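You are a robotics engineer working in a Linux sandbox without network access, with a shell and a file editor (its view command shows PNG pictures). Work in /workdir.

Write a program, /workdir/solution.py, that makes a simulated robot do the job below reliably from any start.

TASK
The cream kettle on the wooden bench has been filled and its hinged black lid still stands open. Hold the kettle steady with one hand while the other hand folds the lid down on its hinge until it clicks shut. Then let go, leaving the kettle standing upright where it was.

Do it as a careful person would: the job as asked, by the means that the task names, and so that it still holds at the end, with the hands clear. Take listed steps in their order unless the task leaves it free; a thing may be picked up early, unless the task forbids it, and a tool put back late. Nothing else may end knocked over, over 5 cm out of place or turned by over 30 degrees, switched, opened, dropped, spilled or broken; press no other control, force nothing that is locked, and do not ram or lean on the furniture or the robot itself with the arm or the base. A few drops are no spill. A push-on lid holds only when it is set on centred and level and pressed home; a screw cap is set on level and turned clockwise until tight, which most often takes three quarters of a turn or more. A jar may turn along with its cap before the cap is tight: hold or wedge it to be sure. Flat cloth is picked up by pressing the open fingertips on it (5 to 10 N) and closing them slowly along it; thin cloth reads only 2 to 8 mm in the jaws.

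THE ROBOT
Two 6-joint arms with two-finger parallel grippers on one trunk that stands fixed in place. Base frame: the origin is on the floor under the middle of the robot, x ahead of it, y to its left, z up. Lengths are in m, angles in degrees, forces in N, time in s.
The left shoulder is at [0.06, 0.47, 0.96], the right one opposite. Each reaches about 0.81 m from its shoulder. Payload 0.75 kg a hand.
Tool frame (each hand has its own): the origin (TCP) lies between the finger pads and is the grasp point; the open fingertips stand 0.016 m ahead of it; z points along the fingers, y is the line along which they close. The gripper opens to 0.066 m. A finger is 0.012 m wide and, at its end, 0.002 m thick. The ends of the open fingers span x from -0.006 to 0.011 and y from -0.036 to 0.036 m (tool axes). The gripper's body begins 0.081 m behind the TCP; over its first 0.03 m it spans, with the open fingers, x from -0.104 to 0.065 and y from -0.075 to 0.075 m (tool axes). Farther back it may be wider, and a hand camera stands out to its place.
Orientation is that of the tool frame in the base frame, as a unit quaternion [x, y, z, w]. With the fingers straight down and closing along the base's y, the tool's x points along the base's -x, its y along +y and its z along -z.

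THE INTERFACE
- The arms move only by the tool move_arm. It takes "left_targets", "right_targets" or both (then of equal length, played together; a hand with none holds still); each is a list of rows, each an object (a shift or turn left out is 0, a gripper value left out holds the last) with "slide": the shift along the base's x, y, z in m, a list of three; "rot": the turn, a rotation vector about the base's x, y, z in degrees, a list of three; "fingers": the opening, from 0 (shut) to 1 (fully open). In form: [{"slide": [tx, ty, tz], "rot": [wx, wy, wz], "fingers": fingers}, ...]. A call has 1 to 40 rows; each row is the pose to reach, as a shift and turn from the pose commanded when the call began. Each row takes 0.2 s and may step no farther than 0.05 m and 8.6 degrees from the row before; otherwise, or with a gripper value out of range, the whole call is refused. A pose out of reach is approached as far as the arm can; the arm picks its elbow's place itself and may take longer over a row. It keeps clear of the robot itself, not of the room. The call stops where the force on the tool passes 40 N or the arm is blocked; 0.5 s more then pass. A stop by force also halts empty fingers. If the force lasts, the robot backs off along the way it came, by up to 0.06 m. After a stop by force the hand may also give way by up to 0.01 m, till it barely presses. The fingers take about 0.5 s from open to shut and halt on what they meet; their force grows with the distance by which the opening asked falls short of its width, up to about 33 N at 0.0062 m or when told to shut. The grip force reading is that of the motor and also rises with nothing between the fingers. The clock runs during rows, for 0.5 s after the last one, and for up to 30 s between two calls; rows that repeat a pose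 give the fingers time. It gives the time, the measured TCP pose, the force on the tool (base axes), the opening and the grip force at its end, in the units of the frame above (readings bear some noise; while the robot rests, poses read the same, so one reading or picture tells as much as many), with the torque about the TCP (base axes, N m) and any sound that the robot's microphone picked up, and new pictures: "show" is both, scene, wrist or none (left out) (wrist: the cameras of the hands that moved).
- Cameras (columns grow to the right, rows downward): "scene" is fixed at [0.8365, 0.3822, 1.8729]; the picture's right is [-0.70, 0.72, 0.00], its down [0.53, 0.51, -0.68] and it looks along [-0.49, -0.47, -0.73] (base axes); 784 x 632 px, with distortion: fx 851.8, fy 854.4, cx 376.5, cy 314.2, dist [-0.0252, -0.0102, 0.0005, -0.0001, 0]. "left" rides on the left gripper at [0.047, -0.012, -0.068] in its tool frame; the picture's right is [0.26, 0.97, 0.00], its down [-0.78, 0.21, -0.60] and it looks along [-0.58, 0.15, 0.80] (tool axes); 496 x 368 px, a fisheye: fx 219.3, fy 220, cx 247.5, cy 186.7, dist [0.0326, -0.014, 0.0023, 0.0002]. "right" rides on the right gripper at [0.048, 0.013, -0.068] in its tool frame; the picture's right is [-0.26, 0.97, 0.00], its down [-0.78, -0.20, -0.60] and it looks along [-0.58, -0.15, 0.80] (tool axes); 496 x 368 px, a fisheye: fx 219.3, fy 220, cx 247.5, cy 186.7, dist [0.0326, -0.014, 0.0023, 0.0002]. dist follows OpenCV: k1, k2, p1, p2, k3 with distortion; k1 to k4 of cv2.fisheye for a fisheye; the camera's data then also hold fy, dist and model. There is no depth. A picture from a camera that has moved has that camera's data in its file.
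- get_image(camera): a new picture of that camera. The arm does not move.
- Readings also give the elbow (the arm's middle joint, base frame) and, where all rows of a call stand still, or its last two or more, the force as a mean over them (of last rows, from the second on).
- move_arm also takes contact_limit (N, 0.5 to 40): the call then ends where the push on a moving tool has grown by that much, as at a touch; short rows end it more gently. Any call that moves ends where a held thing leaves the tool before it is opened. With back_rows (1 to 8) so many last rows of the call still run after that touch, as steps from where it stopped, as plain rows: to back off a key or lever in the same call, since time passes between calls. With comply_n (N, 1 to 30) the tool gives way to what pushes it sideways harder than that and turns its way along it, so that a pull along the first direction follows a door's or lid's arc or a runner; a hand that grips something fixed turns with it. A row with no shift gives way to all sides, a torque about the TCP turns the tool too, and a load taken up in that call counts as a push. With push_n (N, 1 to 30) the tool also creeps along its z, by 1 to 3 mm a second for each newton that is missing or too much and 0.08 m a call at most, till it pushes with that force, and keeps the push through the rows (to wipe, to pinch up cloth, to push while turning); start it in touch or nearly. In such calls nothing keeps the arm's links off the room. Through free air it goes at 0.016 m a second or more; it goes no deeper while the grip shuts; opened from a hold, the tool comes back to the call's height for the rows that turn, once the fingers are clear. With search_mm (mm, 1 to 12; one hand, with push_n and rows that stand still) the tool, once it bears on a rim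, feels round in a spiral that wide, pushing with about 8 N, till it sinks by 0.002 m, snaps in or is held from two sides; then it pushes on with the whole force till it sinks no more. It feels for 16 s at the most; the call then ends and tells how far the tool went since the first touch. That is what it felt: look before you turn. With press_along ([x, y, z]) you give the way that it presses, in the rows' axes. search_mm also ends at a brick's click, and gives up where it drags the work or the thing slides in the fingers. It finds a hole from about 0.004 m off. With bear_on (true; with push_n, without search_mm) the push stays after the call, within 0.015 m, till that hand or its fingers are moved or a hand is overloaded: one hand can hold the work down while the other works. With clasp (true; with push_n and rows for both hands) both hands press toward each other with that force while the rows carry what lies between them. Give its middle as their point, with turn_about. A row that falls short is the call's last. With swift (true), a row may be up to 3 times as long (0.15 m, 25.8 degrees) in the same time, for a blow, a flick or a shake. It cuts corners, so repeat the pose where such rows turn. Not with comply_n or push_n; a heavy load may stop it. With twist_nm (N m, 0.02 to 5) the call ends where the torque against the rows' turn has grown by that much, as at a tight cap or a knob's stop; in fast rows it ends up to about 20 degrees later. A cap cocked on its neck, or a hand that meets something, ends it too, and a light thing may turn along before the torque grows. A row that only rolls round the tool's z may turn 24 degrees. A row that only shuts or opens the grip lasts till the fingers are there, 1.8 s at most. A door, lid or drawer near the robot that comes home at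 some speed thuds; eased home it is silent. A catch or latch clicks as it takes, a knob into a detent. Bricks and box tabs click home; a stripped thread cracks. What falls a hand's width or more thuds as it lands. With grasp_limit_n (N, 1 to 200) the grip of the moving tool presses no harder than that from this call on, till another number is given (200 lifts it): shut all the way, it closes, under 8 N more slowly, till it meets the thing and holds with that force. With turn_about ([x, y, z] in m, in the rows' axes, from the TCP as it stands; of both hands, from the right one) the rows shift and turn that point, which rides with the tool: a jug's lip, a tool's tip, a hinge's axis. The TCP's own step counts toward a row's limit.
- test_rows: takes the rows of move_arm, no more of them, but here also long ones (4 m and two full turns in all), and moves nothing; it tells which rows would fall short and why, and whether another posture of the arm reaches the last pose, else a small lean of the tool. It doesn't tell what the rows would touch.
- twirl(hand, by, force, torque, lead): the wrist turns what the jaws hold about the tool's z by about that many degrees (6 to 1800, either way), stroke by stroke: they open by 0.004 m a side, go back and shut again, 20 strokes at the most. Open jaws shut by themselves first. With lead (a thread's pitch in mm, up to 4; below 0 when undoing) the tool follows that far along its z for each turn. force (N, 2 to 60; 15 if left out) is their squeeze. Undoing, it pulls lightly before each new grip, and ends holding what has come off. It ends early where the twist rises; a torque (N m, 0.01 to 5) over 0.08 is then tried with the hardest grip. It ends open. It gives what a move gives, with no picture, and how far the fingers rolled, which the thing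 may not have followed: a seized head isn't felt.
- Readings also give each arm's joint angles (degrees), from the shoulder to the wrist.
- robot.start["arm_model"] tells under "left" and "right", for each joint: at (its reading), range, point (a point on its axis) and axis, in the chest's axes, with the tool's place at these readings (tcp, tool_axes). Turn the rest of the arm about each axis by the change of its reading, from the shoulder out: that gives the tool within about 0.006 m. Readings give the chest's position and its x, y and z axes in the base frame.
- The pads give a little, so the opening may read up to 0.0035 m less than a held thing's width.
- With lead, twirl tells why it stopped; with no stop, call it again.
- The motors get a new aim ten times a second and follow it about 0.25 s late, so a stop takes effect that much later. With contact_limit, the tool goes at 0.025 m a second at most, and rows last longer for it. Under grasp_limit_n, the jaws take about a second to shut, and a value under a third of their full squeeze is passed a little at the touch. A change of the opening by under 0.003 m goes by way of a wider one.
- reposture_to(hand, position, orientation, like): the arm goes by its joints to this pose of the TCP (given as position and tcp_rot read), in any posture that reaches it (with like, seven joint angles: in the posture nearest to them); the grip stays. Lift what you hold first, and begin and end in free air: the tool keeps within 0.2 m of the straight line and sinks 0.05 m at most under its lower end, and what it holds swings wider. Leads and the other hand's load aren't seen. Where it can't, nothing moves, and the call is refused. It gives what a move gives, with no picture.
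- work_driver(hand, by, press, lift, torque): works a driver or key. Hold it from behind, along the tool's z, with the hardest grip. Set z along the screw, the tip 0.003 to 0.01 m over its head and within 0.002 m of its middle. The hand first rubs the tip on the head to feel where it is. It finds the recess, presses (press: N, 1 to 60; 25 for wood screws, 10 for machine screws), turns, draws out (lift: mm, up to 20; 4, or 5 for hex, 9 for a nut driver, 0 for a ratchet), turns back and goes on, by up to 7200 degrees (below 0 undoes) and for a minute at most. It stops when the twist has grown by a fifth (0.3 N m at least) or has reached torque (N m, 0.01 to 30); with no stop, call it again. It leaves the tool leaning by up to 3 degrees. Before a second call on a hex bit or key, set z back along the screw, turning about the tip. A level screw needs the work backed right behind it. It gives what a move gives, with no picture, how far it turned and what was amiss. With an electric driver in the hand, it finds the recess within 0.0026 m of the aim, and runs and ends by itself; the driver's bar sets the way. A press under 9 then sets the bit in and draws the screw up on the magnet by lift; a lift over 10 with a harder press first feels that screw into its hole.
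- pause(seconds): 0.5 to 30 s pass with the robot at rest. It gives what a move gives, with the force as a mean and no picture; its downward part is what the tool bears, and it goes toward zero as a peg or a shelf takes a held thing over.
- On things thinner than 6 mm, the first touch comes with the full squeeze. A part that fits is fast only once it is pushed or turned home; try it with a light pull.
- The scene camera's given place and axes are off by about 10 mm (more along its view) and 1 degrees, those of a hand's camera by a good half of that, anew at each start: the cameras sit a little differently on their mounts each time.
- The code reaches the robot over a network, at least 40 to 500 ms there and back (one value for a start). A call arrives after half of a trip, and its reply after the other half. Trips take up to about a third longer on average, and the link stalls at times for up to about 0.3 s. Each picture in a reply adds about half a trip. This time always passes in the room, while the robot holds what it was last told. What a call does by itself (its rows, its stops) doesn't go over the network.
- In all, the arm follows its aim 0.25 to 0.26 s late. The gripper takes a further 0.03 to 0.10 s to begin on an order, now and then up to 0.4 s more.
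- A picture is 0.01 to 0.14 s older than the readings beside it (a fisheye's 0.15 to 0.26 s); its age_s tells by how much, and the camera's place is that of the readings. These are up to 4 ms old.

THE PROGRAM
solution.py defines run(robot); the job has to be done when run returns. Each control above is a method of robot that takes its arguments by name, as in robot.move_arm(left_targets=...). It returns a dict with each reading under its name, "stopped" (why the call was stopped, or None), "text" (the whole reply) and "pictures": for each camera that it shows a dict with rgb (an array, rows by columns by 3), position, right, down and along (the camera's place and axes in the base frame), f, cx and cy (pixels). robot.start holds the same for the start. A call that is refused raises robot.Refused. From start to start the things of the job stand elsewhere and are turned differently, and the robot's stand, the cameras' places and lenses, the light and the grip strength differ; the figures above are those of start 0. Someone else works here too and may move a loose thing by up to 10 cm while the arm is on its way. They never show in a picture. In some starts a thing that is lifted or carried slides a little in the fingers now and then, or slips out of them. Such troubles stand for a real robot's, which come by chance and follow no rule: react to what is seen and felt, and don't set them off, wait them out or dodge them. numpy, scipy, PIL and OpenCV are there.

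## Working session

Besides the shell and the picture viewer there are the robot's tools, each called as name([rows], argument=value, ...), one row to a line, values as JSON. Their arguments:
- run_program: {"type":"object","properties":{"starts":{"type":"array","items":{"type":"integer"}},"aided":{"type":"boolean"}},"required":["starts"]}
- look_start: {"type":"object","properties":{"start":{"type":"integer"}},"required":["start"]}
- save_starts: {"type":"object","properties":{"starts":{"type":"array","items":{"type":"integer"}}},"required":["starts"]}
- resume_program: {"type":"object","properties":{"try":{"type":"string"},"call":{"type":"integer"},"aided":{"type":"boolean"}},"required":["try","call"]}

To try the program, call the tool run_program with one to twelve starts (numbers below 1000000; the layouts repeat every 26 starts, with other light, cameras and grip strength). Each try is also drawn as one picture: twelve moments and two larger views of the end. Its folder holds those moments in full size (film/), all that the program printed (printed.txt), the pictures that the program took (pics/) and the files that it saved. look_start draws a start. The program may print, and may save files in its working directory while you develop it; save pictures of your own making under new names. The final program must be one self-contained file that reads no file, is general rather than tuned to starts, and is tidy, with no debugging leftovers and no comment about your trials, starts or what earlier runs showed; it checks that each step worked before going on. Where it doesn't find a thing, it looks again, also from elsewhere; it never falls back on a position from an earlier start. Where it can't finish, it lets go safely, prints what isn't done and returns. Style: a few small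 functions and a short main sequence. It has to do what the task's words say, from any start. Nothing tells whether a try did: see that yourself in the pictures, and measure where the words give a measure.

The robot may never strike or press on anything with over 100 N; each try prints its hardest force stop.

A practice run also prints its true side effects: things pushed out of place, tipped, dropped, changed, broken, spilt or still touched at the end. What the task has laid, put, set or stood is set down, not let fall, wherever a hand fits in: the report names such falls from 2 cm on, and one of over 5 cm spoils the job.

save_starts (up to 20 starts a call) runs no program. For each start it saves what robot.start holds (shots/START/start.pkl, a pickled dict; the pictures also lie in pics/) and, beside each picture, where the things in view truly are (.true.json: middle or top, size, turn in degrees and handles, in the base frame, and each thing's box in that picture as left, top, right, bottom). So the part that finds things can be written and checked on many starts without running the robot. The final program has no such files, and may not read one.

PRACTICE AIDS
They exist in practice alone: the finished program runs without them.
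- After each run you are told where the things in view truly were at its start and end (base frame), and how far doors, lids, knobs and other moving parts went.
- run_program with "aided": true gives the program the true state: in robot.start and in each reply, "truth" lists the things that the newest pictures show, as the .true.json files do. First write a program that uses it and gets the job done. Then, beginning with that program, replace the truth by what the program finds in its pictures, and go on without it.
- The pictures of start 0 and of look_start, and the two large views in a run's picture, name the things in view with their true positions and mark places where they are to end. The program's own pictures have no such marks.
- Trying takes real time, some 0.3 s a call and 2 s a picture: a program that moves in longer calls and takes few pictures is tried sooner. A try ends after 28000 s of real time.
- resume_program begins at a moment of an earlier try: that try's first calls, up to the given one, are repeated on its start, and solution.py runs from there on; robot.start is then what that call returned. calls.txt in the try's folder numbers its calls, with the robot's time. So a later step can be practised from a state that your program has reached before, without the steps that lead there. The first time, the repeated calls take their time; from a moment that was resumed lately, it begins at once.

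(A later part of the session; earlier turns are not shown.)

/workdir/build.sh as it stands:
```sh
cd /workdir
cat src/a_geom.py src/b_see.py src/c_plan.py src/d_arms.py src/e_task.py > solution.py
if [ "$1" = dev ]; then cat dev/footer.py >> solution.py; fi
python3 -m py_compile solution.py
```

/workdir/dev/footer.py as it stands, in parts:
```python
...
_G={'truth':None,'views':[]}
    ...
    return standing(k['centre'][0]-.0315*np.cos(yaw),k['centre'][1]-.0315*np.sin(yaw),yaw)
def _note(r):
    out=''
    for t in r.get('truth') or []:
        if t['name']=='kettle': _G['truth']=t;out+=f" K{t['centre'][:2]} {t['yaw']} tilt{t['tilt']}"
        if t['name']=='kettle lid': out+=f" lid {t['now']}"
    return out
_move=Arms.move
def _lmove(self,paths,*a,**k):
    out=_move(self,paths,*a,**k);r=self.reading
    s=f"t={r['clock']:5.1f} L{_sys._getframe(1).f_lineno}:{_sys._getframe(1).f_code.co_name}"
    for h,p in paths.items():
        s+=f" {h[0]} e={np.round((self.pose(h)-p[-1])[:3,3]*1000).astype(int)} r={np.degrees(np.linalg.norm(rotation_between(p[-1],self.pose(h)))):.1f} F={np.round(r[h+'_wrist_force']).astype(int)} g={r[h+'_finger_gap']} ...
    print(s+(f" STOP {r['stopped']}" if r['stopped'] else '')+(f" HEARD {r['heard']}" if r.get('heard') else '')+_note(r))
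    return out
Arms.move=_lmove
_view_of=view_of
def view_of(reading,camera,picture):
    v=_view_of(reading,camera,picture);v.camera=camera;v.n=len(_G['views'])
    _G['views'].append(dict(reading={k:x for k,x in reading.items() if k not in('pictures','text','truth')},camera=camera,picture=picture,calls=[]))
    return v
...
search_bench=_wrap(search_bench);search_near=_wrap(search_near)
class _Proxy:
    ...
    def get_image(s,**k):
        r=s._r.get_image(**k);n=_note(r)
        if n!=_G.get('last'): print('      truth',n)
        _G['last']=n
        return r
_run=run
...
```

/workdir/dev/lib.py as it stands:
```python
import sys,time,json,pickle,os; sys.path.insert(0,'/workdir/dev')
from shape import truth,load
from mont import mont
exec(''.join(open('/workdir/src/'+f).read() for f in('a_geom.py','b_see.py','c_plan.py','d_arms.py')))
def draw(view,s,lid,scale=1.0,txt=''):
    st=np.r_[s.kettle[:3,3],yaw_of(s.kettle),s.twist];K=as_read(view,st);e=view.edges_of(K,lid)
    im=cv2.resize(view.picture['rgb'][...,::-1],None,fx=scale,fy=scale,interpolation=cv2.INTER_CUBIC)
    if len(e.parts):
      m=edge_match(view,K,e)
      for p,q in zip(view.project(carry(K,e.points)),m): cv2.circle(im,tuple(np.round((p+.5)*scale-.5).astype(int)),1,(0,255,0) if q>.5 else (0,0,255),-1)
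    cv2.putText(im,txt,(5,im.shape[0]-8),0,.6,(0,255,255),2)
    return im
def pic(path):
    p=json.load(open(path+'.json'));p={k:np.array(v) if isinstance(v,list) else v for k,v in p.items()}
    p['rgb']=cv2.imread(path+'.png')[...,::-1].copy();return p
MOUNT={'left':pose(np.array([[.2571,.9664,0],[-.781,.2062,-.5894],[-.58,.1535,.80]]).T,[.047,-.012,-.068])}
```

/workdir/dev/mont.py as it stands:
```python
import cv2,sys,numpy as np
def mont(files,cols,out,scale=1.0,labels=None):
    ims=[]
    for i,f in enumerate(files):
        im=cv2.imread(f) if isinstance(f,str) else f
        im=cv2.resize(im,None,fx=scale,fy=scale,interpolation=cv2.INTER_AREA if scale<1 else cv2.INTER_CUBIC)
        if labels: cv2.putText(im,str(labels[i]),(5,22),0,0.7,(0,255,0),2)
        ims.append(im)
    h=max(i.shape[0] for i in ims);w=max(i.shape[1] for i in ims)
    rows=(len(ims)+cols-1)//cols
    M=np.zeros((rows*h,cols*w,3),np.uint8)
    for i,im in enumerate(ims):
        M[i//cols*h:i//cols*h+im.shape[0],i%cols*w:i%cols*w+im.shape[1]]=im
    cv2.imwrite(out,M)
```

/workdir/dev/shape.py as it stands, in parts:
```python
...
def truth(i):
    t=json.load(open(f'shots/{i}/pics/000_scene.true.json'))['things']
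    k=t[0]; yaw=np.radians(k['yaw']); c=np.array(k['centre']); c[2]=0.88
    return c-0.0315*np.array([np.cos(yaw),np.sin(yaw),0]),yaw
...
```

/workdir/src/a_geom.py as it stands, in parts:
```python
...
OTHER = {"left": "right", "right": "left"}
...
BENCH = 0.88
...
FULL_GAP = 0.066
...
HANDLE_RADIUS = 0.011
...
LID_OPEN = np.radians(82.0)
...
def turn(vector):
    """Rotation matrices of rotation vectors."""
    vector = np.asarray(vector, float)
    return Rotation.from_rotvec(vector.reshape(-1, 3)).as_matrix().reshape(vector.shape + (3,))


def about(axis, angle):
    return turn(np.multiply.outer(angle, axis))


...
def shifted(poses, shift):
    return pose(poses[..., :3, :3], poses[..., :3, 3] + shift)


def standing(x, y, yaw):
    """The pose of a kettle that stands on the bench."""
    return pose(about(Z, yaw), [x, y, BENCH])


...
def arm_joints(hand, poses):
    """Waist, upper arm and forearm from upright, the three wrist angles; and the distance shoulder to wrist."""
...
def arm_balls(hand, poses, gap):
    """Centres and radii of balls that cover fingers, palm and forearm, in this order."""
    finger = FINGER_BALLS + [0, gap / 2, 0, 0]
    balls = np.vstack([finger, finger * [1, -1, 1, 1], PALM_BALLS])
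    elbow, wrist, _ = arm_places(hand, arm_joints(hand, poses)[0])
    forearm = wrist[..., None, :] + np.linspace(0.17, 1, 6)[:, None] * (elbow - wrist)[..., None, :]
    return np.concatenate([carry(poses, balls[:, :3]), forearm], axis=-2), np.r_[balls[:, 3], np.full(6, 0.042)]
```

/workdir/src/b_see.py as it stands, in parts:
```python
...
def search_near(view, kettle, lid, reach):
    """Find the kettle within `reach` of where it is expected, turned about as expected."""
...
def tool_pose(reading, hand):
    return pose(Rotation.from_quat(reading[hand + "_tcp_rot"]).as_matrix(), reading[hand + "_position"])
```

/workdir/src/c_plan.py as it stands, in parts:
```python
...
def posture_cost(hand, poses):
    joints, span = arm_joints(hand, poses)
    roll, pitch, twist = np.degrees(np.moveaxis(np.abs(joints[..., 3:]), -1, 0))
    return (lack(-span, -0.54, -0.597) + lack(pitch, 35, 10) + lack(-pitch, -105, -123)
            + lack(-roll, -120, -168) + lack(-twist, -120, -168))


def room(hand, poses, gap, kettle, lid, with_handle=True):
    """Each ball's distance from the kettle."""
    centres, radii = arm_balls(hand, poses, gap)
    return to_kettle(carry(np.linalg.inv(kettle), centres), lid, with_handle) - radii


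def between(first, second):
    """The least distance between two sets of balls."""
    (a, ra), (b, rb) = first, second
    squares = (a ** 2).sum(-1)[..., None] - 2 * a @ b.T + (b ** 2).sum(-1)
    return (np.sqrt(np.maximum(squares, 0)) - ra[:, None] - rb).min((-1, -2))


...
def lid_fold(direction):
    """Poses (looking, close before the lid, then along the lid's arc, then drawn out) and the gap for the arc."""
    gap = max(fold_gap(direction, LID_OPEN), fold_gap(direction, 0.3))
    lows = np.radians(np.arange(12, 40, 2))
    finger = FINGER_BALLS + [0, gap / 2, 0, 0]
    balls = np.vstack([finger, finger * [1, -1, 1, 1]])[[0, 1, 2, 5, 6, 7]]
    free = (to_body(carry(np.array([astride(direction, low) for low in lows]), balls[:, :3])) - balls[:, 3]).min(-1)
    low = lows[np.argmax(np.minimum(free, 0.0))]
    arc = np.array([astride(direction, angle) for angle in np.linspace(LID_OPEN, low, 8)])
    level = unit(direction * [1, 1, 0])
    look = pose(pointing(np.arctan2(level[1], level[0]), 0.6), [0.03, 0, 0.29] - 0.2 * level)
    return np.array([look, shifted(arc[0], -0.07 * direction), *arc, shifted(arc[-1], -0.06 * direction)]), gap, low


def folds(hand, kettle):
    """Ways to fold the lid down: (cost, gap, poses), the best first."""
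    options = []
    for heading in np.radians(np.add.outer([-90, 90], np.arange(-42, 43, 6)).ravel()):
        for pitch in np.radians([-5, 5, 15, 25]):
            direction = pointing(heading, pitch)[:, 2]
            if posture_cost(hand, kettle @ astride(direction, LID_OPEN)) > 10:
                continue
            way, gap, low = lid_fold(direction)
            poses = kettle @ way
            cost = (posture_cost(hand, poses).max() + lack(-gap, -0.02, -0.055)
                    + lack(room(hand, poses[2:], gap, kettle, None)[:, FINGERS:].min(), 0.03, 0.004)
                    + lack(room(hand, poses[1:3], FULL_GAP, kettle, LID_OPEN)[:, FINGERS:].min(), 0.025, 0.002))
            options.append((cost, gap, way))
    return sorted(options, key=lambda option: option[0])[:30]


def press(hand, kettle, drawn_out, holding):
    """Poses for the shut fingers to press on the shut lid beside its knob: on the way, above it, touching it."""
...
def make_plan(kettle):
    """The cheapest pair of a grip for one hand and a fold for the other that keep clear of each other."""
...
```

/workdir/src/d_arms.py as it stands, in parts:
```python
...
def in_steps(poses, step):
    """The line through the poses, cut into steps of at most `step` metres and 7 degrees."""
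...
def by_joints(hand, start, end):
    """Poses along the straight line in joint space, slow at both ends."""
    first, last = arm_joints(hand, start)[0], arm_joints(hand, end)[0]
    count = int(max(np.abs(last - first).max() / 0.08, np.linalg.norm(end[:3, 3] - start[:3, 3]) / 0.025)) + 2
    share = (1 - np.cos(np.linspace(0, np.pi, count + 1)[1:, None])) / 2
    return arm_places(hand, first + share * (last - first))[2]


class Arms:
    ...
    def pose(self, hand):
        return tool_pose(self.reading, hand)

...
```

```bash
cd /workdir && cat > dev/ttransit.py <<'E'
from lib import *
from multiprocessing import Pool
HOME={h:pose(about(Y,np.pi),[0.3,s*0.47,1.1575]) for h,s in(('left',1),('right',-1))}
def one(a):
    K=standing(*a);p=make_plan(K)
    if p is None: return a,None
    h,f=p.holder,OTHER[p.holder]
    ph=by_joints(h,HOME[h],K@p.reach[0]);pf=by_joints(f,HOME[f],K@p.fold[0])
    n=max(len(ph),len(pf));ph=ph[np.minimum(np.arange(n),len(ph)-1)];pf=pf[np.minimum(np.arange(n),len(pf)-1)]
    bh,bf=arm_balls(h,ph,.066),arm_balls(f,pf,.066)
    ap=min(between((bh[0][i],bh[1]),(bf[0][i],bf[1])) for i in range(n))
    allh=np.concatenate([ph,K@p.reach]);c,r=arm_balls(h,allh,.066)
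    low=(c[...,2]-r-BENCH);far=c[...,0]+r>0.57
    return a,(p.cost,room(h,ph,.066,K,LID_OPEN).min(),room(f,pf,.066,K,LID_OPEN).min(),ap,low.min(),np.where(far,low,1).min(),posture_cost(h,K@p.reach).max(),posture_cost(f,K@p.fold).max(),n)
if __name__=='__main__':
    if len(sys.argv)<2: A=[(*truth(i)[0][:2],truth(i)[1]) for i in range(26)]
    else:
        rng=np.random.default_rng(0);A=[]
        for i in range(int(sys.argv[1])):
            o,y=truth(i%26);d=rng.uniform(0,6.28);A.append((o[0]+.1*np.cos(d),o[1]+.1*np.sin(d),y+rng.normal()*.2))
    for i,(a,r) in enumerate(Pool(2).map(one,A)):
        if len(sys.argv)<2 or r is None or r[0]>1.5 or min(r[1:4])<.05: print(i%26,np.round(a[:2],2),round(np.degrees(a[2])),None if r is None else np.round(r,3).tolist())
E
OMP_NUM_THREADS=1 python3 dev/ttransit.py; OMP_NUM_THREADS=1 python3 dev/ttransit.py 260
```

```text
0 [ 0.5  -0.01] -176 [0.008, 0.061, 0.127, 0.241, 0.077, 1.0, 0.0, 0.0, 24.0]
1 [0.54 0.03] -89 [0.102, 0.114, 0.111, 0.325, 0.077, 0.102, 0.0, 0.044, 23.0]
2 [ 0.38 -0.01] 78 [0.465, 0.114, 0.072, 0.337, 0.077, 1.0, 0.0, 0.332, 25.0]
3 [0.43 0.01] 20 [0.385, 0.111, 0.109, 0.36, 0.077, 0.077, 0.006, 0.087, 22.0]
4 [0.5  0.07] 146 [0.022, 0.089, 0.118, 0.281, 0.077, 1.0, 0.001, 0.003, 23.0]
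5 [0.45 0.02] -110 [0.073, 0.114, 0.108, 0.282, 0.077, 1.0, 0.0, 0.035, 23.0]
6 [ 0.48 -0.09] 140 [0.018, 0.091, 0.118, 0.281, 0.077, 1.0, 0.0, 0.0, 23.0]
7 [0.53 0.13] -114 [0.067, 0.114, 0.112, 0.338, 0.077, 1.0, 0.0, 0.008, 22.0]
8 [0.48 0.09] -90 [0.135, 0.114, 0.106, 0.325, 0.077, 1.0, 0.0, 0.077, 23.0]
9 [ 0.37 -0.05] 59 [0.853, 0.114, 0.062, 0.314, 0.077, 0.185, 0.0, 0.719, 23.0]
10 [ 0.42 -0.15] -168 [0.008, 0.062, 0.124, 0.249, 0.077, 1.0, 0.0, 0.0, 26.0]
11 [0.47 0.02] 125 [0.087, 0.114, 0.118, 0.282, 0.077, 1.0, 0.0, 0.017, 24.0]
12 [ 0.45 -0.04] -98 [0.072, 0.114, 0.108, 0.324, 0.077, 1.0, 0.0, 0.014, 25.0]
13 [ 0.45 -0.05] 69 [0.432, 0.114, 0.074, 0.322, 0.077, 0.108, 0.0, 0.298, 23.0]
14 [0.48 0.1 ] 160 [0.008, 0.083, 0.124, 0.267, 0.077, 1.0, 0.0, 0.0, 24.0]
15 [0.36 0.01] -85 [0.413, 0.114, 0.079, 0.337, 0.077, 1.0, 0.0, 0.28, 25.0]
16 [ 0.42 -0.05] 85 [0.255, 0.114, 0.094, 0.337, 0.077, 1.0, 0.0, 0.122, 24.0]
17 [ 0.43 -0.04] -124 [0.081, 0.114, 0.116, 0.297, 0.077, 1.0, 0.0, 0.027, 24.0]
18 [ 0.54 -0.  ] 153 [0.009, 0.085, 0.124, 0.25, 0.077, 1.0, 0.0, 0.0, 24.0]
19 [ 0.44 -0.1 ] 166 [0.008, 0.061, 0.127, 0.244, 0.077, 1.0, 0.0, 0.0, 23.0]
20 [ 0.5  -0.01] 175 [0.008, 0.06, 0.127, 0.242, 0.077, 1.0, 0.0, 0.0, 24.0]
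21 [ 0.44 -0.09] 58 [0.739, 0.113, 0.061, 0.288, 0.077, 0.108, 0.0, 0.589, 22.0]
22 [0.52 0.06] -75 [0.197, 0.114, 0.1, 0.306, 0.077, 0.077, 0.0, 0.061, 22.0]
23 [ 0.47 -0.01] 161 [0.008, 0.076, 0.124, 0.267, 0.077, 1.0, 0.0, 0.0, 24.0]
24 [ 0.41 -0.11] 6 [0.731, 0.105, 0.121, 0.352, 0.062, 0.062, 0.229, 0.042, 23.0]
25 [0.47 0.02] 138 [0.029, 0.084, 0.115, 0.278, 0.077, 1.0, 0.0, 0.0, 24.0]
0 [ 0.43 -0.09] -178 [0.008, 0.045, 0.127, 0.223, 0.077, 1.0, 0.0, 0.0, 26.0]
23 [0.49 0.09] 183 [0.008, 0.049, 0.127, 0.215, 0.077, 1.0, 0.0, 0.0, 25.0]
24 [ 0.49 -0.06] 21 [1.59, 0.105, 0.109, 0.371, 0.048, 0.048, 0.656, 0.226, 27.0]
10 [ 0.33 -0.11] -175 [0.008, 0.004, 0.124, 0.196, 0.077, 1.0, 0.0, 0.0, 28.0]
14 [ 0.49 -0.  ] 183 [0.008, 0.046, 0.127, 0.228, 0.077, 1.0, 0.0, 0.0, 23.0]
10 [ 0.41 -0.05] -184 [0.008, 0.042, 0.127, 0.223, 0.077, 1.0, 0.0, 0.0, 24.0]
20 [0.41 0.04] 179 [0.008, 0.036, 0.127, 0.215, 0.077, 1.0, 0.0, 0.0, 25.0]
24 [ 0.5  -0.06] 3 [4.843, 0.081, 0.112, 0.345, 0.048, 0.048, 2.568, 0.379, 23.0]
1 [ 0.6  -0.05] -86 [3.059, 0.114, 0.112, 0.292, 0.077, 0.077, 0.0, 2.675, 22.0]
10 [ 0.37 -0.23] -161 [0.127, 0.038, 0.118, 0.261, 0.077, 1.0, 0.0, 0.099, 31.0]
13 [0.52 0.03] 67 [2.451, 0.114, 0.088, 0.315, 0.077, 0.077, 0.006, 1.16, 22.0]
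21 [ 0.54 -0.11] 43 [1.845, 0.105, 0.07, 0.162, 0.048, 0.048, 0.111, 0.588, 33.0]
3 [0.52 0.06] 22 [3.027, 0.105, 0.109, 0.355, 0.062, 0.062, 0.061, 2.109, 24.0]
10 [ 0.37 -0.23] -174 [0.059, 0.008, 0.127, 0.219, 0.077, 1.0, 0.0, 0.051, 28.0]
13 [0.54 0.01] 61 [2.81, 0.113, 0.084, 0.279, 0.077, 0.077, 0.001, 1.453, 22.0]
16 [0.46 0.04] 65 [2.314, 0.114, 0.076, 0.311, 0.077, 0.107, 0.0, 1.029, 24.0]
19 [ 0.38 -0.18] 176 [0.008, 0.003, 0.127, 0.178, 0.077, 1.0, 0.0, 0.0, 28.0]
24 [ 0.48 -0.18] 18 [11.648, 0.088, 0.107, 0.352, 0.048, 0.048, 9.042, 0.478, 28.0]
1 [ 0.56 -0.07] -99 [1.7, 0.114, 0.112, 0.293, 0.077, 0.102, 0.0, 1.672, 24.0]
10 [ 0.32 -0.15] -168 [0.014, 0.009, 0.121, 0.211, 0.077, 1.0, 0.0, 0.002, 29.0]
12 [ 0.52 -0.11] -93 [2.703, 0.112, 0.109, 0.328, 0.077, 0.108, 0.0, 2.268, 25.0]
21 [ 0.54 -0.07] 44 [2.453, 0.118, 0.074, 0.204, 0.062, 0.062, 0.077, 0.882, 25.0]
23 [ 0.38 -0.03] 167 [0.008, 0.046, 0.127, 0.229, 0.077, 1.0, 0.0, 0.0, 25.0]
24 [ 0.51 -0.11] -17 [3.862, 0.103, 0.107, 0.345, 0.062, 0.062, 0.043, 2.116, 24.0]
3 [0.47 0.11] 34 [5.03, 0.104, 0.107, 0.355, 0.092, 0.092, 0.0, 3.635, 21.0]
10 [ 0.32 -0.15] -163 [0.019, 0.019, 0.118, 0.226, 0.077, 1.0, 0.0, 0.002, 30.0]
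12 [ 0.48 -0.13] -95 [2.356, 0.111, 0.109, 0.329, 0.077, 1.0, 0.0, 1.921, 26.0]
20 [ 0.41 -0.06] 173 [0.008, 0.043, 0.127, 0.227, 0.077, 1.0, 0.0, 0.0, 23.0]
22 [ 0.5  -0.04] -68 [2.421, 0.114, 0.086, 0.312, 0.077, 0.077, 0.0, 1.136, 23.0]
23 [0.42 0.07] 184 [0.008, 0.029, 0.127, 0.206, 0.077, 1.0, 0.0, 0.0, 26.0]
24 [ 0.45 -0.2 ] -4 [3.05, 0.085, 0.115, 0.353, 0.062, 0.062, 0.054, 2.484, 24.0]
24 [ 0.51 -0.12] 17 [8.732, 0.088, 0.109, 0.355, 0.048, 0.048, 6.429, 0.331, 27.0]
10 [ 0.43 -0.05] -179 [0.008, 0.041, 0.127, 0.222, 0.077, 1.0, 0.0, 0.0, 25.0]
14 [0.38 0.11] 176 [0.008, 0.036, 0.127, 0.207, 0.077, 1.0, 0.0, 0.0, 27.0]
3 [ 0.47 -0.08] 19 [1.921, 0.105, 0.109, 0.372, 0.048, 0.048, 0.943, 0.271, 27.0]
20 [ 0.42 -0.07] 179 [0.008, 0.034, 0.127, 0.212, 0.077, 1.0, 0.0, 0.0, 26.0]
```

```bash
cd /workdir && cat > dev/ttransit2.py <<'E'
from lib import *
from multiprocessing import Pool
HOME={h:pose(about(Y,np.pi),[0.3,s*0.47,1.1575]) for h,s in(('left',1),('right',-1))}
def ev(h,P,K):
    P=np.array(P);j,s=arm_joints(h,P)
    return f"{room(h,P,.066,K,LID_OPEN).min():.3f} pc={posture_cost(h,P).max():5.2f} dq={np.degrees(np.abs(np.diff(j,axis=0)).max()):3.0f} n={len(P)}"
def one(a):
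    K=standing(*a);p=make_plan(K)
    h,f=p.holder,OTHER[p.holder]
    out=''
    for hand,end in((h,K@p.reach[0]),(f,K@p.fold[0])):
        out+=' || '+ev(hand,by_joints(hand,HOME[hand],end),K)+' | '+ev(hand,in_steps([HOME[hand],end],.03),K)
    return a,out
if __name__=='__main__':
    A=[(*truth(i)[0][:2],truth(i)[1]) for i in range(26)]
    for i,(a,r) in enumerate(Pool(2).map(one,A)): print(f'{i:2d} {np.degrees(a[2]):5.0f}',r)
E
OMP_NUM_THREADS=1 python3 dev/ttransit2.py
```

```text
 0  -176  || 0.061 pc= 0.00 dq=  7 n=24 | 0.109 pc= 0.00 dq=  9 n=16 || 0.127 pc= 0.00 dq=  7 n=17 | 0.127 pc= 0.00 dq=  6 n=15
 1   -89  || 0.114 pc= 0.00 dq=  7 n=23 | 0.114 pc= 0.00 dq=  8 n=16 || 0.111 pc= 0.00 dq=  6 n=17 | 0.112 pc= 0.00 dq=  6 n=13
 2    78  || 0.114 pc= 0.00 dq=  7 n=25 | 0.114 pc= 0.00 dq=  8 n=17 || 0.072 pc= 0.00 dq=  7 n=21 | 0.109 pc= 0.00 dq=  9 n=14
 3    20  || 0.111 pc= 0.00 dq=  7 n=22 | 0.111 pc= 0.00 dq=  8 n=16 || 0.109 pc= 0.00 dq=  6 n=15 | 0.109 pc= 0.00 dq=  8 n=13
 4   146  || 0.089 pc= 0.00 dq=  7 n=23 | 0.114 pc= 0.00 dq= 15 n=10 || 0.118 pc= 0.00 dq=  5 n=17 | 0.118 pc= 0.00 dq=  8 n=13
 5  -110  || 0.114 pc= 0.00 dq=  7 n=23 | 0.114 pc= 0.00 dq= 13 n=14 || 0.108 pc= 0.00 dq=  7 n=18 | 0.121 pc= 0.00 dq=  8 n=13
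 6   140  || 0.091 pc= 0.00 dq=  7 n=23 | 0.114 pc= 0.00 dq=  9 n=15 || 0.118 pc= 0.00 dq=  6 n=16 | 0.118 pc= 0.00 dq=  8 n=13
 7  -114  || 0.114 pc= 0.00 dq=  7 n=22 | 0.114 pc= 0.00 dq= 12 n=14 || 0.112 pc= 0.00 dq=  6 n=14 | 0.112 pc= 0.00 dq=  9 n=11
 8   -90  || 0.114 pc= 0.00 dq=  7 n=23 | 0.114 pc= 0.00 dq=  9 n=16 || 0.106 pc= 0.00 dq=  6 n=16 | 0.112 pc= 0.00 dq=  7 n=11
 9    59  || 0.114 pc= 0.00 dq=  7 n=23 | 0.114 pc= 0.00 dq=  7 n=18 || 0.062 pc= 0.00 dq=  7 n=22 | 0.098 pc= 0.00 dq= 10 n=15
10  -168  || 0.062 pc= 0.00 dq=  7 n=26 | 0.102 pc= 0.00 dq= 15 n=11 || 0.124 pc= 0.00 dq=  4 n=19 | 0.124 pc= 0.00 dq=  7 n=15
11   125  || 0.114 pc= 0.00 dq=  7 n=24 | 0.114 pc= 0.00 dq= 12 n=14 || 0.118 pc= 0.00 dq=  6 n=18 | 0.127 pc= 0.00 dq=  7 n=14
12   -98  || 0.114 pc= 0.00 dq=  7 n=25 | 0.114 pc= 0.00 dq=  9 n=15 || 0.108 pc= 0.00 dq=  6 n=18 | 0.112 pc= 0.00 dq=  7 n=14
13    69  || 0.114 pc= 0.00 dq=  7 n=23 | 0.114 pc= 0.00 dq=  7 n=17 || 0.074 pc= 0.00 dq=  7 n=19 | 0.109 pc= 0.00 dq=  8 n=14
14   160  || 0.083 pc= 0.00 dq=  7 n=24 | 0.114 pc= 0.00 dq= 12 n=11 || 0.124 pc= 0.00 dq=  5 n=17 | 0.124 pc= 0.00 dq=  7 n=14
15   -85  || 0.114 pc= 0.00 dq=  7 n=25 | 0.114 pc= 0.00 dq=  9 n=16 || 0.079 pc= 0.00 dq=  7 n=22 | 0.109 pc= 0.00 dq=  9 n=14
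16    85  || 0.114 pc= 0.00 dq=  7 n=24 | 0.114 pc= 0.00 dq=  8 n=16 || 0.094 pc= 0.00 dq=  7 n=19 | 0.109 pc= 0.00 dq=  9 n=12
17  -124  || 0.114 pc= 0.00 dq=  7 n=24 | 0.114 pc= 0.00 dq= 11 n=14 || 0.116 pc= 0.00 dq=  7 n=18 | 0.124 pc= 0.00 dq=  7 n=14
18   153  || 0.085 pc= 0.00 dq=  7 n=24 | 0.114 pc= 0.00 dq=  9 n=13 || 0.124 pc= 0.00 dq=  6 n=15 | 0.124 pc= 0.00 dq=  8 n=13
19   166  || 0.061 pc= 0.00 dq=  7 n=23 | 0.111 pc= 0.00 dq=  9 n=18 || 0.127 pc= 0.00 dq=  7 n=18 | 0.127 pc= 0.00 dq=  7 n=14
20   175  || 0.060 pc= 0.00 dq=  7 n=24 | 0.110 pc= 0.00 dq=  9 n=16 || 0.127 pc= 0.00 dq=  6 n=18 | 0.127 pc= 0.00 dq=  6 n=15
21    58  || 0.113 pc= 0.00 dq=  7 n=22 | 0.113 pc= 0.00 dq=  8 n=16 || 0.061 pc= 0.00 dq=  7 n=20 | 0.108 pc= 0.00 dq=  9 n=14
22   -75  || 0.114 pc= 0.00 dq=  7 n=22 | 0.114 pc= 0.00 dq=  9 n=15 || 0.100 pc= 0.00 dq=  7 n=16 | 0.109 pc= 0.00 dq=  7 n=13
23   161  || 0.076 pc= 0.00 dq=  7 n=24 | 0.114 pc= 0.00 dq= 10 n=14 || 0.124 pc= 0.00 dq=  7 n=16 | 0.124 pc= 0.00 dq=  7 n=14
24     6  || 0.105 pc= 0.23 dq=  7 n=23 | 0.103 pc= 0.23 dq=  9 n=18 || 0.121 pc= 0.00 dq=  6 n=17 | 0.121 pc= 0.00 dq=  8 n=14
25   138  || 0.084 pc= 0.00 dq=  7 n=24 | 0.114 pc= 0.00 dq= 11 n=12 || 0.115 pc= 0.00 dq=  6 n=15 | 0.115 pc= 0.00 dq=  8 n=13
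```

```bash
cd /workdir && cp -r src dev/src_v1 && python3 - <<'E'
import re
p='src/c_plan.py';s=open(p).read()
s=s.replace("shifted(arc[-1], -0.06 * direction)]), gap, low","shifted(arc[-1], -0.06 * direction)]), gap")
s=s.replace("way, gap, low = lid_fold(direction)","way, gap = lid_fold(direction)")
open(p,'w').write(s)
E
cat > src/d_arms.py <<'E'


# ---------------------------------------------------------------- moving

class Trouble(Exception):
    """A step that did not work."""


def require(condition, complaint):
    if not condition:
        raise Trouble(complaint)


def rotation_between(start, end):
    return Rotation.from_matrix(end[..., :3, :3] @ np.swapaxes(start[..., :3, :3], -1, -2)).as_rotvec()


def distance(first, second):
    return np.linalg.norm(first[:3, 3] - second[:3, 3])


def in_steps(poses, step):
    """The line through the poses, cut into steps of at most `step` metres and 6 degrees."""
    out = []
    for start, end in zip(poses[:-1], poses[1:]):
        shift, swing = end[:3, 3] - start[:3, 3], rotation_between(start, end)
        count = int(max(np.linalg.norm(shift) / step, np.linalg.norm(swing) / np.radians(6))) + 1
        out += [pose(turn(swing * share) @ start[:3, :3], start[:3, 3] + shift * share)
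                for share in np.arange(1, count + 1) / count]
    return out


class Arms:
    """The robot with its latest readings, the sounds that it has heard and each hand's way back."""

    def __init__(self, robot):
        self.robot, self.reading, self.clicked = robot, robot.start, False
        self.home = {hand: self.pose(hand) for hand in OTHER}
        self.way_back = {hand: [] for hand in OTHER}

    def pose(self, hand):
        return tool_pose(self.reading, hand)

    def gap(self, hand):
        return self.reading[hand + "_finger_gap"]

    def note(self, reading):
        self.reading = reading
        self.clicked |= "click" in str(reading.get("heard"))

    def view(self, camera):
        self.note(self.robot.get_image(camera=camera))
        return view_of(self.reading, camera, self.reading["pictures"][camera])

    def move(self, goals, step=0.025, gaps=None, **options):
        """Take each hand straight to its goal in one call, with the fingers set to its gap if it has one."""
        steps = {hand: in_steps([self.pose(hand), goal], step)[:40] for hand, goal in goals.items()}
        count = max(map(len, steps.values()))
        for hand, poses in steps.items():
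            origin = self.pose(hand)
            fingers = {"fingers": gaps[hand] / FULL_GAP} if gaps and hand in gaps else {}
            options[hand + "_targets"] = [
                {"slide": (p[:3, 3] - origin[:3, 3]).tolist(), "rot": np.degrees(rotation_between(origin, p)).tolist(),
                 **fingers} for p in poses + poses[-1:] * (count - len(poses))]
        self.note(self.robot.move_arm(**options))
        require(not self.reading["stopped"], f"a move was stopped: {self.reading['stopped']}")

    def set_gap(self, hand, gap):
        self.move({hand: self.pose(hand)}, gaps={hand: gap})

    def creep(self, hand, goal, stride=0.02):
        """Go to the goal in short calls, each aimed anew, because the soft joints trail a long move."""
        for target in in_steps([self.pose(hand), goal], stride):
            self.move({hand: target}, 0.008)
        for _ in range(2):
            if distance(self.pose(hand), goal) > 0.003:
                self.move({hand: goal}, 0.008)
        require(distance(self.pose(hand), goal) < 0.012, f"the {hand} hand does not get where it should")
E
cat > src/e_task.py <<'E'


# ---------------------------------------------------------------- the job

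def aimed(sighting, poses):
    """Poses in the kettle's frame as the hand that made the sighting has to read them."""
    poses = sighting.kettle @ poses
    return pose(turn(-sighting.twist) @ poses[..., :3, :3], poses[..., :3, 3])


def look(arms, hand, kettle, lid, reach):
    seen = search_near(arms.view(hand), kettle, lid, reach)
    require(seen.score > 0.3, f"the {hand} hand does not see the kettle where it was")
    return seen


def take_handle(arms, plan, kettle):
    hand = plan.holder
    seen = look(arms, hand, kettle, LID_OPEN, 0.045)
    arms.way_back[hand].append(aimed(seen, plan.reach[0]))
    arms.creep(hand, aimed(seen, plan.reach[1]), 0.05)
    seen = look(arms, hand, seen.kettle, LID_OPEN, 0.02)
    arms.way_back[hand].append(aimed(seen, plan.reach[1]))
    arms.creep(hand, aimed(seen, plan.reach[2]))
    seen = look(arms, hand, seen.kettle, LID_OPEN, 0.02)
    arms.set_gap(hand, 0)
    require(0.016 < arms.gap(hand) < 0.032, "the handle is not between the fingers")


def fold_lid(arms, plan, kettle):
    hand = OTHER[plan.holder]
    seen = look(arms, hand, kettle, LID_OPEN, 0.045)
    arms.way_back[hand].append(aimed(seen, plan.fold[0]))
    arms.creep(hand, aimed(seen, plan.fold[1]), 0.05)
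    seen = look(arms, hand, seen.kettle, LID_OPEN, 0.025)
    arms.creep(hand, aimed(seen, plan.fold[2]))
    look(arms, hand, seen.kettle, LID_OPEN, 0.02)
    arms.move({hand: aimed(seen, plan.fold[3])}, 0.008)
    arms.set_gap(hand, plan.fold_gap)
    for goal in aimed(seen, plan.fold[4:-1]):
        arms.move({hand: goal}, 0.006)
    arms.view(hand)
    arms.creep(hand, aimed(seen, plan.fold[-1]), 0.015)
    return seen


def press_lid(arms, plan, kettle, seen):
    hand = OTHER[plan.holder]
    holding = arm_balls(plan.holder, kettle @ plan.reach[-1], 2 * HANDLE_RADIUS)
    aside, above, touching = aimed(seen, press(hand, kettle, plan.fold[-1], holding))
    arms.move({hand: aside}, 0.015, gaps={hand: 0})
    seen = look(arms, hand, seen.kettle, 0.0, 0.02)
    arms.creep(hand, above, 0.05)
    arms.creep(hand, shifted(touching, 0.012 * Z))
    arms.move({hand: arms.pose(hand)}, push_n=5, press_along=[0, 0, -1])
    print("pressed", (arms.pose(hand) - touching)[:3, 3].round(4), arms.reading["text"][:300])
    arms.creep(hand, above)
    arms.move({hand: arms.way_back[hand].pop()})
    look(arms, hand, seen.kettle, 0.0, 0.045)


def run(robot):
    arms = Arms(robot)
    kettle = search_bench(arms.view("scene"), LID_OPEN).kettle
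    plan = make_plan(kettle)
    h, f = plan.holder, OTHER[plan.holder]
    arms.move({h: kettle @ plan.reach[0], f: kettle @ plan.fold[0]}, gaps={h: plan.gap})
    again = search_bench(arms.view("scene"), LID_OPEN).kettle
    require(distance(again, kettle) < 0.02, "moved")
    take_handle(arms, plan, kettle)
    seen = fold_lid(arms, plan, kettle)
    press_lid(arms, plan, kettle, seen)
    arms.set_gap(h, plan.gap)
    arms.creep(h, arms.way_back[h].pop())
    arms.move({h: arms.way_back[h].pop()})
    arms.move(arms.home)
    search_bench(arms.view("scene"), 0.0)
E
python3 - <<'E'
p='/workdir/dev/footer.py';s=open(p).read()
a=s.index("def _lmove");b=s.index("Arms.move=_lmove")
s=s[:a]+'''def _lmove(self,goals,*a,**k):
    try: _move(self,goals,*a,**k)
    finally:
        r=self.reading;fr=_sys._getframe(1);nm=fr.f_code.co_name
        if nm in('creep','set_gap'): fr=fr.f_back;nm=fr.f_code.co_name+'.'+nm[0]
        s=f"t={r['clock']:5.1f} L{fr.f_lineno}:{nm}"
        for h,p in goals.items():
            s+=f" {h[0]} e={np.round((self.pose(h)-p)[:3,3]*1000).astype(int)} r={np.degrees(np.linalg.norm(rotation_between(p,self.pose(h)))):.1f} F={np.round(r[h+'_wrist_force']).astype(int)} g={r[h+'_finger_gap']}"
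        print(s+(f" STOP {r['stopped']}" if r['stopped'] else '')+(f" HEARD {r['heard']}" if r.get('heard') else '')+_note(r))
'''+s[b:]
s=s.replace('''            if t['name']=='kettle': _G''','''            if t['name']=='kettle': _G''')
s=s.replace('''def _note(r):
    out=\'\'''','''def _note(r):
    out=_note0(r)
    if out==_G.get('last'): return ''
    _G['last']=out;return out
def _note0(r):
    out=\'\'''')
s=s.replace('''        if n!=_G.get('last'): print('      truth',n)
        _G['last']=n
''','''        if n: print('      truth',n)
''')
open(p,'w').write(s)
E
sh build.sh dev; cat dev/footer.py | head -20
```

```text
# ======== development logger
import pickle as _pk, sys as _sys
_G={'truth':None,'views':[]}
def _tk():
    if not _G['truth']: return None
    k=_G['truth'];yaw=np.radians(k['yaw'])
    return standing(k['centre'][0]-.0315*np.cos(yaw),k['centre'][1]-.0315*np.sin(yaw),yaw)
def _note(r):
    out=_note0(r)
    if out==_G.get('last'): return ''
    _G['last']=out;return out
def _note0(r):
    out=''
    for t in r.get('truth') or []:
        if t['name']=='kettle': _G['truth']=t;out+=f" K{t['centre'][:2]} {t['yaw']} tilt{t['tilt']}"
        if t['name']=='kettle lid': out+=f" lid {t['now']}"
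    return out
_move=Arms.move
```

run_program(starts=[1,10], aided=true)

```text
start 1: the program crashed; ended at 1 s after 1 calls; force stops 0; side effects: none; picture: runs/007_start1/film.png
truly, at the start (base frame, m): kettle middle [0.536, -0.003, 0.978], turned -89.0 degrees; kettle lid middle [0.537, -0.025, 1.136], turned to 81.8 degrees (shut 0.0, open 82.0)
truly, at the end (base frame, m): kettle middle [0.536, -0.003, 0.978], turned -89.0 degrees; kettle lid middle [0.537, -0.025, 1.136], turned to 81.8 degrees (shut 0.0, open 82.0)
truly, parts that move: kettle lid turns from 0 (shut) to 82 (open) degrees: 81.8 at the start, 81.8 to 81.8 on the way, 81.8 at the end
start  K[0.536, -0.003] -89.0 tilt0 lid 81.8
Traceback (most recent call last):
  File "solution.py", line 779, in run
    try: _run(_Proxy(robot))
         ~~~~^^^^^^^^^^^^^^^
  File "solution.py", line 711, in run
    kettle = search_bench(arms.view("scene"), LID_OPEN).kettle
                          ~~~~~~~~~^^^^^^^^^
  File "solution.py", line 622, in view
    return view_of(self.reading, camera, self.reading["pictures"][camera])
  File "solution.py", line 757, in view_of
    v=_view_of(reading,camera,picture);v.camera=camera;v.n=len(_G['views'])
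  File "solution.py", line 418, in view_of
    balls = [arm_balls(hand, tool_pose(reading, hand), reading[hand + "_finger_gap"]) for hand in OTHER]
                             ~~~~~~~~~^^^^^^^^^^^^^^^
  File "solution.py", line 427, in tool_pose
    return pose(Rotation.from_quat(reading[hand + "_tcp_rot"]).as_matrix(), reading[hand + "_position"])
                                   ~~~~~~~^^^^^^^^^^^^^^^^^^^
KeyError: 'left_tcp_rot'

start 10: the program crashed; ended at 0 s after 1 calls; force stops 0; side effects: none; picture: runs/007_start10/film.png
truly, at the start (base frame, m): kettle middle [0.389, -0.152, 0.978], turned -168.0 degrees; kettle lid middle [0.368, -0.157, 1.136], turned to 81.8 degrees (shut 0.0, open 82.0); pastry brush middle [0.62, -0.565, 0.885], turned 90.0 degrees; egg middle [0.62, 0.64, 0.901], turned 110.0 degrees; egg middle [0.595, 0.25, 0.901], turned 110.0 degrees
truly, at the end (base frame, m): kettle middle [0.389, -0.152, 0.978], turned -168.0 degrees; kettle lid middle [0.368, -0.157, 1.136], turned to 81.8 degrees (shut 0.0, open 82.0); pastry brush middle [0.62, -0.565, 0.885], turned 90.0 degrees; egg middle [0.62, 0.64, 0.901], turned 110.0 degrees; egg middle [0.595, 0.25, 0.901], turned 110.0 degrees
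truly, parts that move: kettle lid turns from 0 (shut) to 82 (open) degrees: 81.8 at the start, 81.8 to 81.8 on the way, 81.8 at the end
start  K[0.389, -0.152] -168.0 tilt0 lid 81.8
Traceback (most recent call last):
  File "solution.py", line 779, in run
    try: _run(_Proxy(robot))
         ~~~~^^^^^^^^^^^^^^^
  File "solution.py", line 711, in run
    kettle = search_bench(arms.view("scene"), LID_OPEN).kettle
                          ~~~~~~~~~^^^^^^^^^
  File "solution.py", line 622, in view
    return view_of(self.reading, camera, self.reading["pictures"][camera])
  File "solution.py", line 757, in view_of
    v=_view_of(reading,camera,picture);v.camera=camera;v.n=len(_G['views'])
  File "solution.py", line 418, in view_of
    balls = [arm_balls(hand, tool_pose(reading, hand), reading[hand + "_finger_gap"]) for hand in OTHER]
                             ~~~~~~~~~^^^^^^^^^^^^^^^
  File "solution.py", line 427, in tool_pose
    return pose(Rotation.from_quat(reading[hand + "_tcp_rot"]).as_matrix(), reading[hand + "_position"])
                                   ~~~~~~~^^^^^^^^^^^^^^^^^^^
KeyError: 'left_tcp_rot'
```

```bash
cd /workdir && python3 - <<'E'
p='src/d_arms.py';s=open(p).read()
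s=s.replace('''    def note(self, reading):
        self.reading = reading
        self.clicked |= "click" in str(reading.get("heard"))

    def view(self, camera):
        self.note(self.robot.get_image(camera=camera))
        return view_of(self.reading, camera, self.reading["pictures"][camera])
''','''    def listen(self, reply):
        self.clicked |= "click" in str(reply.get("heard"))
        return reply

    def view(self, camera):
        return view_of(self.reading, camera, self.listen(self.robot.get_image(camera=camera))["pictures"][camera])
''')
s=s.replace("self.note(self.robot.move_arm(**options))","self.reading = self.listen(self.robot.move_arm(**options))")
open(p,'w').write(s)
E
sh build.sh dev
```

```text
(no output)
```

run_program(starts=[1,10], aided=true)

```text
start 1: the program ran to its end; ended at 108 s after 57 calls; force stops 0; side effects: none; picture: runs/008_start1/film.png
truly, at the start (base frame, m): kettle middle [0.536, -0.003, 0.978], turned -89.0 degrees; kettle lid middle [0.537, -0.025, 1.136], turned to 81.8 degrees (shut 0.0, open 82.0)
truly, at the end (base frame, m): kettle middle [0.537, -0.003, 0.978], turned -88.0 degrees; kettle lid middle [0.536, 0.025, 1.079], turned to -0.0 degrees (shut 0.0, open 82.0)
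truly, parts that move: kettle lid turns from 0 (shut) to 82 (open) degrees: 81.8 at the start, -0 to 81.8 on the way, -0 at the end; kettle switch turns from 0 (shut) to 14 (open) degrees: 0 at the start, 0 to 0 on the way, 0 at the end; bakers bench drawer slides from 0 (shut) to 352 (open) mm: 0 at the start, 0 to 0 on the way, 0 at the end
14 -22   5] g=0.037 K[0.537, -0.003] -88.0 tilt0 lid 39.2
t= 63.5 L687:fold_lid l e=[ 0  1 -1] r=0.5 F=[ 12 -22   4] g=0.037 K[0.537, -0.003] -88.0 tilt0 lid 28.7
t= 64.9 L687:fold_lid l e=[0 0 0] r=0.6 F=[ 13 -19   4] g=0.037 K[0.537, -0.003] -88.0 tilt0 lid 20.5
t= 66.5 L687:fold_lid l e=[-1  1  0] r=0.2 F=[  9 -13  -2] g=0.037 K[0.537, -0.003] -88.0 tilt0 lid 10.9
      truth  K[0.537, -0.003] -88.0 tilt0 lid 10.8
t= 68.6 L689:fold_lid.c l e=[3 0 2] r=0.3 F=[ 14 -17   1] g=0.0371 K[0.537, -0.003] -88.0 tilt0 lid 12.2
t= 70.0 L689:fold_lid.c l e=[1 1 3] r=0.5 F=[ 13 -17   3] g=0.037 HEARD click K[0.537, -0.003] -88.0 tilt0 lid -0.0
t= 71.5 L689:fold_lid.c l e=[1 1 1] r=0.2 F=[ 13 -17   2] g=0.037
t= 72.9 L689:fold_lid.c l e=[-2 -1  2] r=0.2 F=[ 12 -16   3] g=0.037
t= 75.1 L697:press_lid l e=[-6  5 14] r=1.5 F=[-10  15 -11] g=0.0
      v9 left search_near err=[-10  -9   6] dyaw=-1.1 tw=[-1.3  2.3 -1. ] sc=0.68 n=155
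t= 78.9 L699:press_lid.c l e=[-1  1 -2] r=0.6 F=[-13  16  -9] g=0.0
t= 80.9 L699:press_lid.c l e=[ 1  0 -1] r=0.2 F=[-15  17  -8] g=0.0
t= 82.5 L700:press_lid.c l e=[ 3 -2  4] r=0.9 F=[ 3 -5  8] g=0.0
t= 83.7 L700:press_lid.c l e=[ 1 -1 -5] r=0.5 F=[ 6 -9  7] g=0.0
t= 84.9 L700:press_lid.c l e=[ 0 -1 -6] r=0.7 F=[ 5 -6  2] g=0.0
t= 86.1 L701:press_lid l e=[0 0 0] r=0.2 F=[  9 -11   6] g=0.0
pressed [ 0.0002 -0.0009  0.0058] clock: 86.1
left_position: [0.4891, 0.0327, 1.1093]
left_tcp_rot: [-0.079, 0.878, -0.254, 0.398]
left_wrist_force: [9.0, -11.3, 5.8]
left_moment: [0.13, 0.2, 0.08]
left_finger_gap: 0.0
left_grasp_force: 25.9
left_joint angles: [52.0, 19.9, 0.0, 70.5, -32.2, 40.6, 77.4]
left_elbow: [0.1571, 0.3459, 1
t= 87.5 L703:press_lid.c l e=[ 1  1 -8] r=0.9 F=[-8 11 -9] g=0.0
t= 89.1 L703:press_lid.c l e=[1 0 0] r=0.2 F=[-7 10 -8] g=0.0
t= 91.5 L704:press_lid l e=[ 1 -4  7] r=1.3 F=[  9 -15   7] g=0.0
      v10 left search_near err=[-10  -9   3] dyaw=-0.8 tw=[-0.3  2.5 -1. ] sc=0.70 n=143
t= 94.6 L719:run.s r e=[0 0 0] r=0.2 F=[ 1 -1  1] g=0.0659
t= 96.1 L720:run.c r e=[  2   2 -14] r=1.2 F=[16  7 -2] g=0.0659
t= 97.9 L720:run.c r e=[ 2  0 -4] r=0.5 F=[22  8 -3] g=0.0659
t= 99.5 L720:run.c r e=[1 0 0] r=0.3 F=[22  8 -2] g=0.0659
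t=100.9 L720:run.c r e=[-1  1  1] r=0.3 F=[21  7 -2] g=0.0659
t=102.7 L721:run r e=[ 0 -1  0] r=0.6 F=[ 2  2 -8] g=0.0659
t=107.3 L722:run l e=[-2  5 13] r=1.6 F=[-10  -2 -14] g=0.0 r e=[ 2  1 18] r=3.5 F=[ 2  0 -8] g=0.0659
      v11 scene search_bench err=[ 8 11 -6] dyaw=-0.6 tw=[ 0.4 -1.2 -0. ] sc=0.87 n=178

start 10: the program ran to its end; ended at 85 s after 59 calls; force stops 0; side effects: none; picture: runs/008_start10/film.png
truly, at the start (base frame, m): kettle middle [0.389, -0.152, 0.978], turned -168.0 degrees; kettle lid middle [0.368, -0.157, 1.136], turned to 81.8 degrees (shut 0.0, open 82.0); pastry brush middle [0.62, -0.565, 0.885], turned 90.0 degrees; egg middle [0.62, 0.64, 0.901], turned 110.0 degrees; egg middle [0.595, 0.25, 0.901], turned 110.0 degrees
truly, at the end (base frame, m): kettle middle [0.39, -0.155, 0.978], turned -166.0 degrees; kettle lid middle [0.417, -0.149, 1.079], turned to -0.0 degrees (shut 0.0, open 82.0); pastry brush middle [0.62, -0.565, 0.885], turned 90.0 degrees
truly, parts that move: kettle lid turns from 0 (shut) to 82 (open) degrees: 81.8 at the start, -0 to 81.8 on the way, -0 at the end; kettle switch turns from 0 (shut) to 14 (open) degrees: 0 at the start, 0 to 0 on the way, 0 at the end; bakers bench drawer slides from 0 (shut) to 352 (open) mm: 0 at the start, 0 to 0 on the way, 0 at the end
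id l e=[-1  0 -1] r=0.1 F=[-13  15  -2] g=0.0246 K[0.39, -0.156] -166.0 tilt0 lid 46.5
t= 52.1 L687:fold_lid l e=[ 0 -1  2] r=0.3 F=[-11  12  -1] g=0.0246 K[0.39, -0.156] -166.0 tilt0 lid 37.0
t= 53.3 L687:fold_lid l e=[ 1 -1  6] r=1.2 F=[ 0 -2  4] g=0.0246 K[0.39, -0.156] -166.0 tilt0 lid 29.8
t= 54.4 L687:fold_lid l e=[0 1 6] r=0.6 F=[ 3 -4  6] g=0.0244 K[0.39, -0.156] -166.0 tilt0 lid 20.0
      truth  K[0.39, -0.156] -166.0 tilt0 lid 19.9
t= 55.5 L689:fold_lid.c l e=[ 0 -3 -5] r=1.3 F=[ 11 -16   8] g=0.0234 K[0.39, -0.156] -166.0 tilt0 lid 15.6
t= 56.6 L689:fold_lid.c l e=[ -1  -2 -11] r=1.3 F=[ 12 -17   4] g=0.0238 K[0.39, -0.156] -166.0 tilt0 lid 9.8
t= 57.8 L689:fold_lid.c l e=[  3   0 -14] r=1.5 F=[ 13 -16  -1] g=0.0245 HEARD click K[0.39, -0.155] -166.0 tilt0 lid -0.0
t= 58.9 L689:fold_lid.c l e=[2 0 0] r=0.3 F=[ 14 -16   0] g=0.0245
t= 61.1 L697:press_lid l e=[ 1  0 -5] r=2.1 F=[ 0  2 -9] g=0.0
      v9 left search_near err=[-14  -2   2] dyaw=-3.9 tw=[ 1.7  2.7 -2.2] sc=0.46 n=89
t= 63.2 L699:press_lid.c l e=[-4  8 23] r=1.5 F=[-9 18 -8] g=0.0
t= 65.1 L699:press_lid.c l e=[ 1 -2 -2] r=0.4 F=[-9 22 -7] g=0.0
t= 66.3 L700:press_lid.c l e=[ 0 -1  1] r=0.3 F=[ 6 -9  8] g=0.0
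t= 67.0 L701:press_lid l e=[ 0  0 -3] r=0.1 F=[ 5 -9  6] g=0.0
pressed [ 0.0006 -0.001   0.0105] clock: 67.0
left_position: [0.4038, -0.1272, 1.0993]
left_tcp_rot: [0.158, 0.817, -0.387, 0.397]
left_wrist_force: [4.7, -8.8, 6.5]
left_moment: [0.32, 0.23, 0.09]
left_finger_gap: 0.0
left_grasp_force: 25.0
left_joint angles: [61.9, 31.1, 0.0, 60.9, -16.9, 21.7, 51.5]
left_elbow: [0.157, 0.2888, 1.
t= 68.2 L703:press_lid.c l e=[ -1  -1 -11] r=0.9 F=[-8 14 -9] g=0.0
t= 69.2 L703:press_lid.c l e=[-1 -2 -4] r=0.5 F=[-6 11 -8] g=0.0
t= 70.1 L703:press_lid.c l e=[ 1 -1 -2] r=0.3 F=[ 3 -9  0] g=0.0
t= 72.8 L704:press_lid l e=[ 5 -1  5] r=3.3 F=[-2  0 -9] g=0.0
      v10 left search_near err=[-28  -5  -1] dyaw=-3.5 tw=[-2.8  5.  -1.5] sc=0.61 n=159
t= 75.0 L719:run.s r e=[0 0 0] r=0.3 F=[-1 -2  0] g=0.0659
t= 76.0 L720:run.c r e=[ 3  1 -4] r=0.5 F=[ 6 13 -2] g=0.0659
t= 77.1 L720:run.c r e=[-2  2  1] r=0.1 F=[ 5 12 -2] g=0.0659
t= 78.1 L720:run.c r e=[1 1 1] r=0.1 F=[ 5 12 -2] g=0.0659
t= 79.2 L720:run.c r e=[-1  0  0] r=0.3 F=[ 4 13 -2] g=0.0659
t= 80.6 L721:run r e=[ 0 -2 -3] r=1.1 F=[ 3  1 -8] g=0.0659
t= 84.9 L722:run l e=[-7  5 18] r=2.5 F=[-5 -2 -8] g=0.0 r e=[-2 -3  4] r=2.0 F=[ -9   0 -12] g=0.0659
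      v11 scene search_bench err=[16 -6 15] dyaw=-1.8 tw=[0.5 0.2 0. ] sc=0.73 n=197
```

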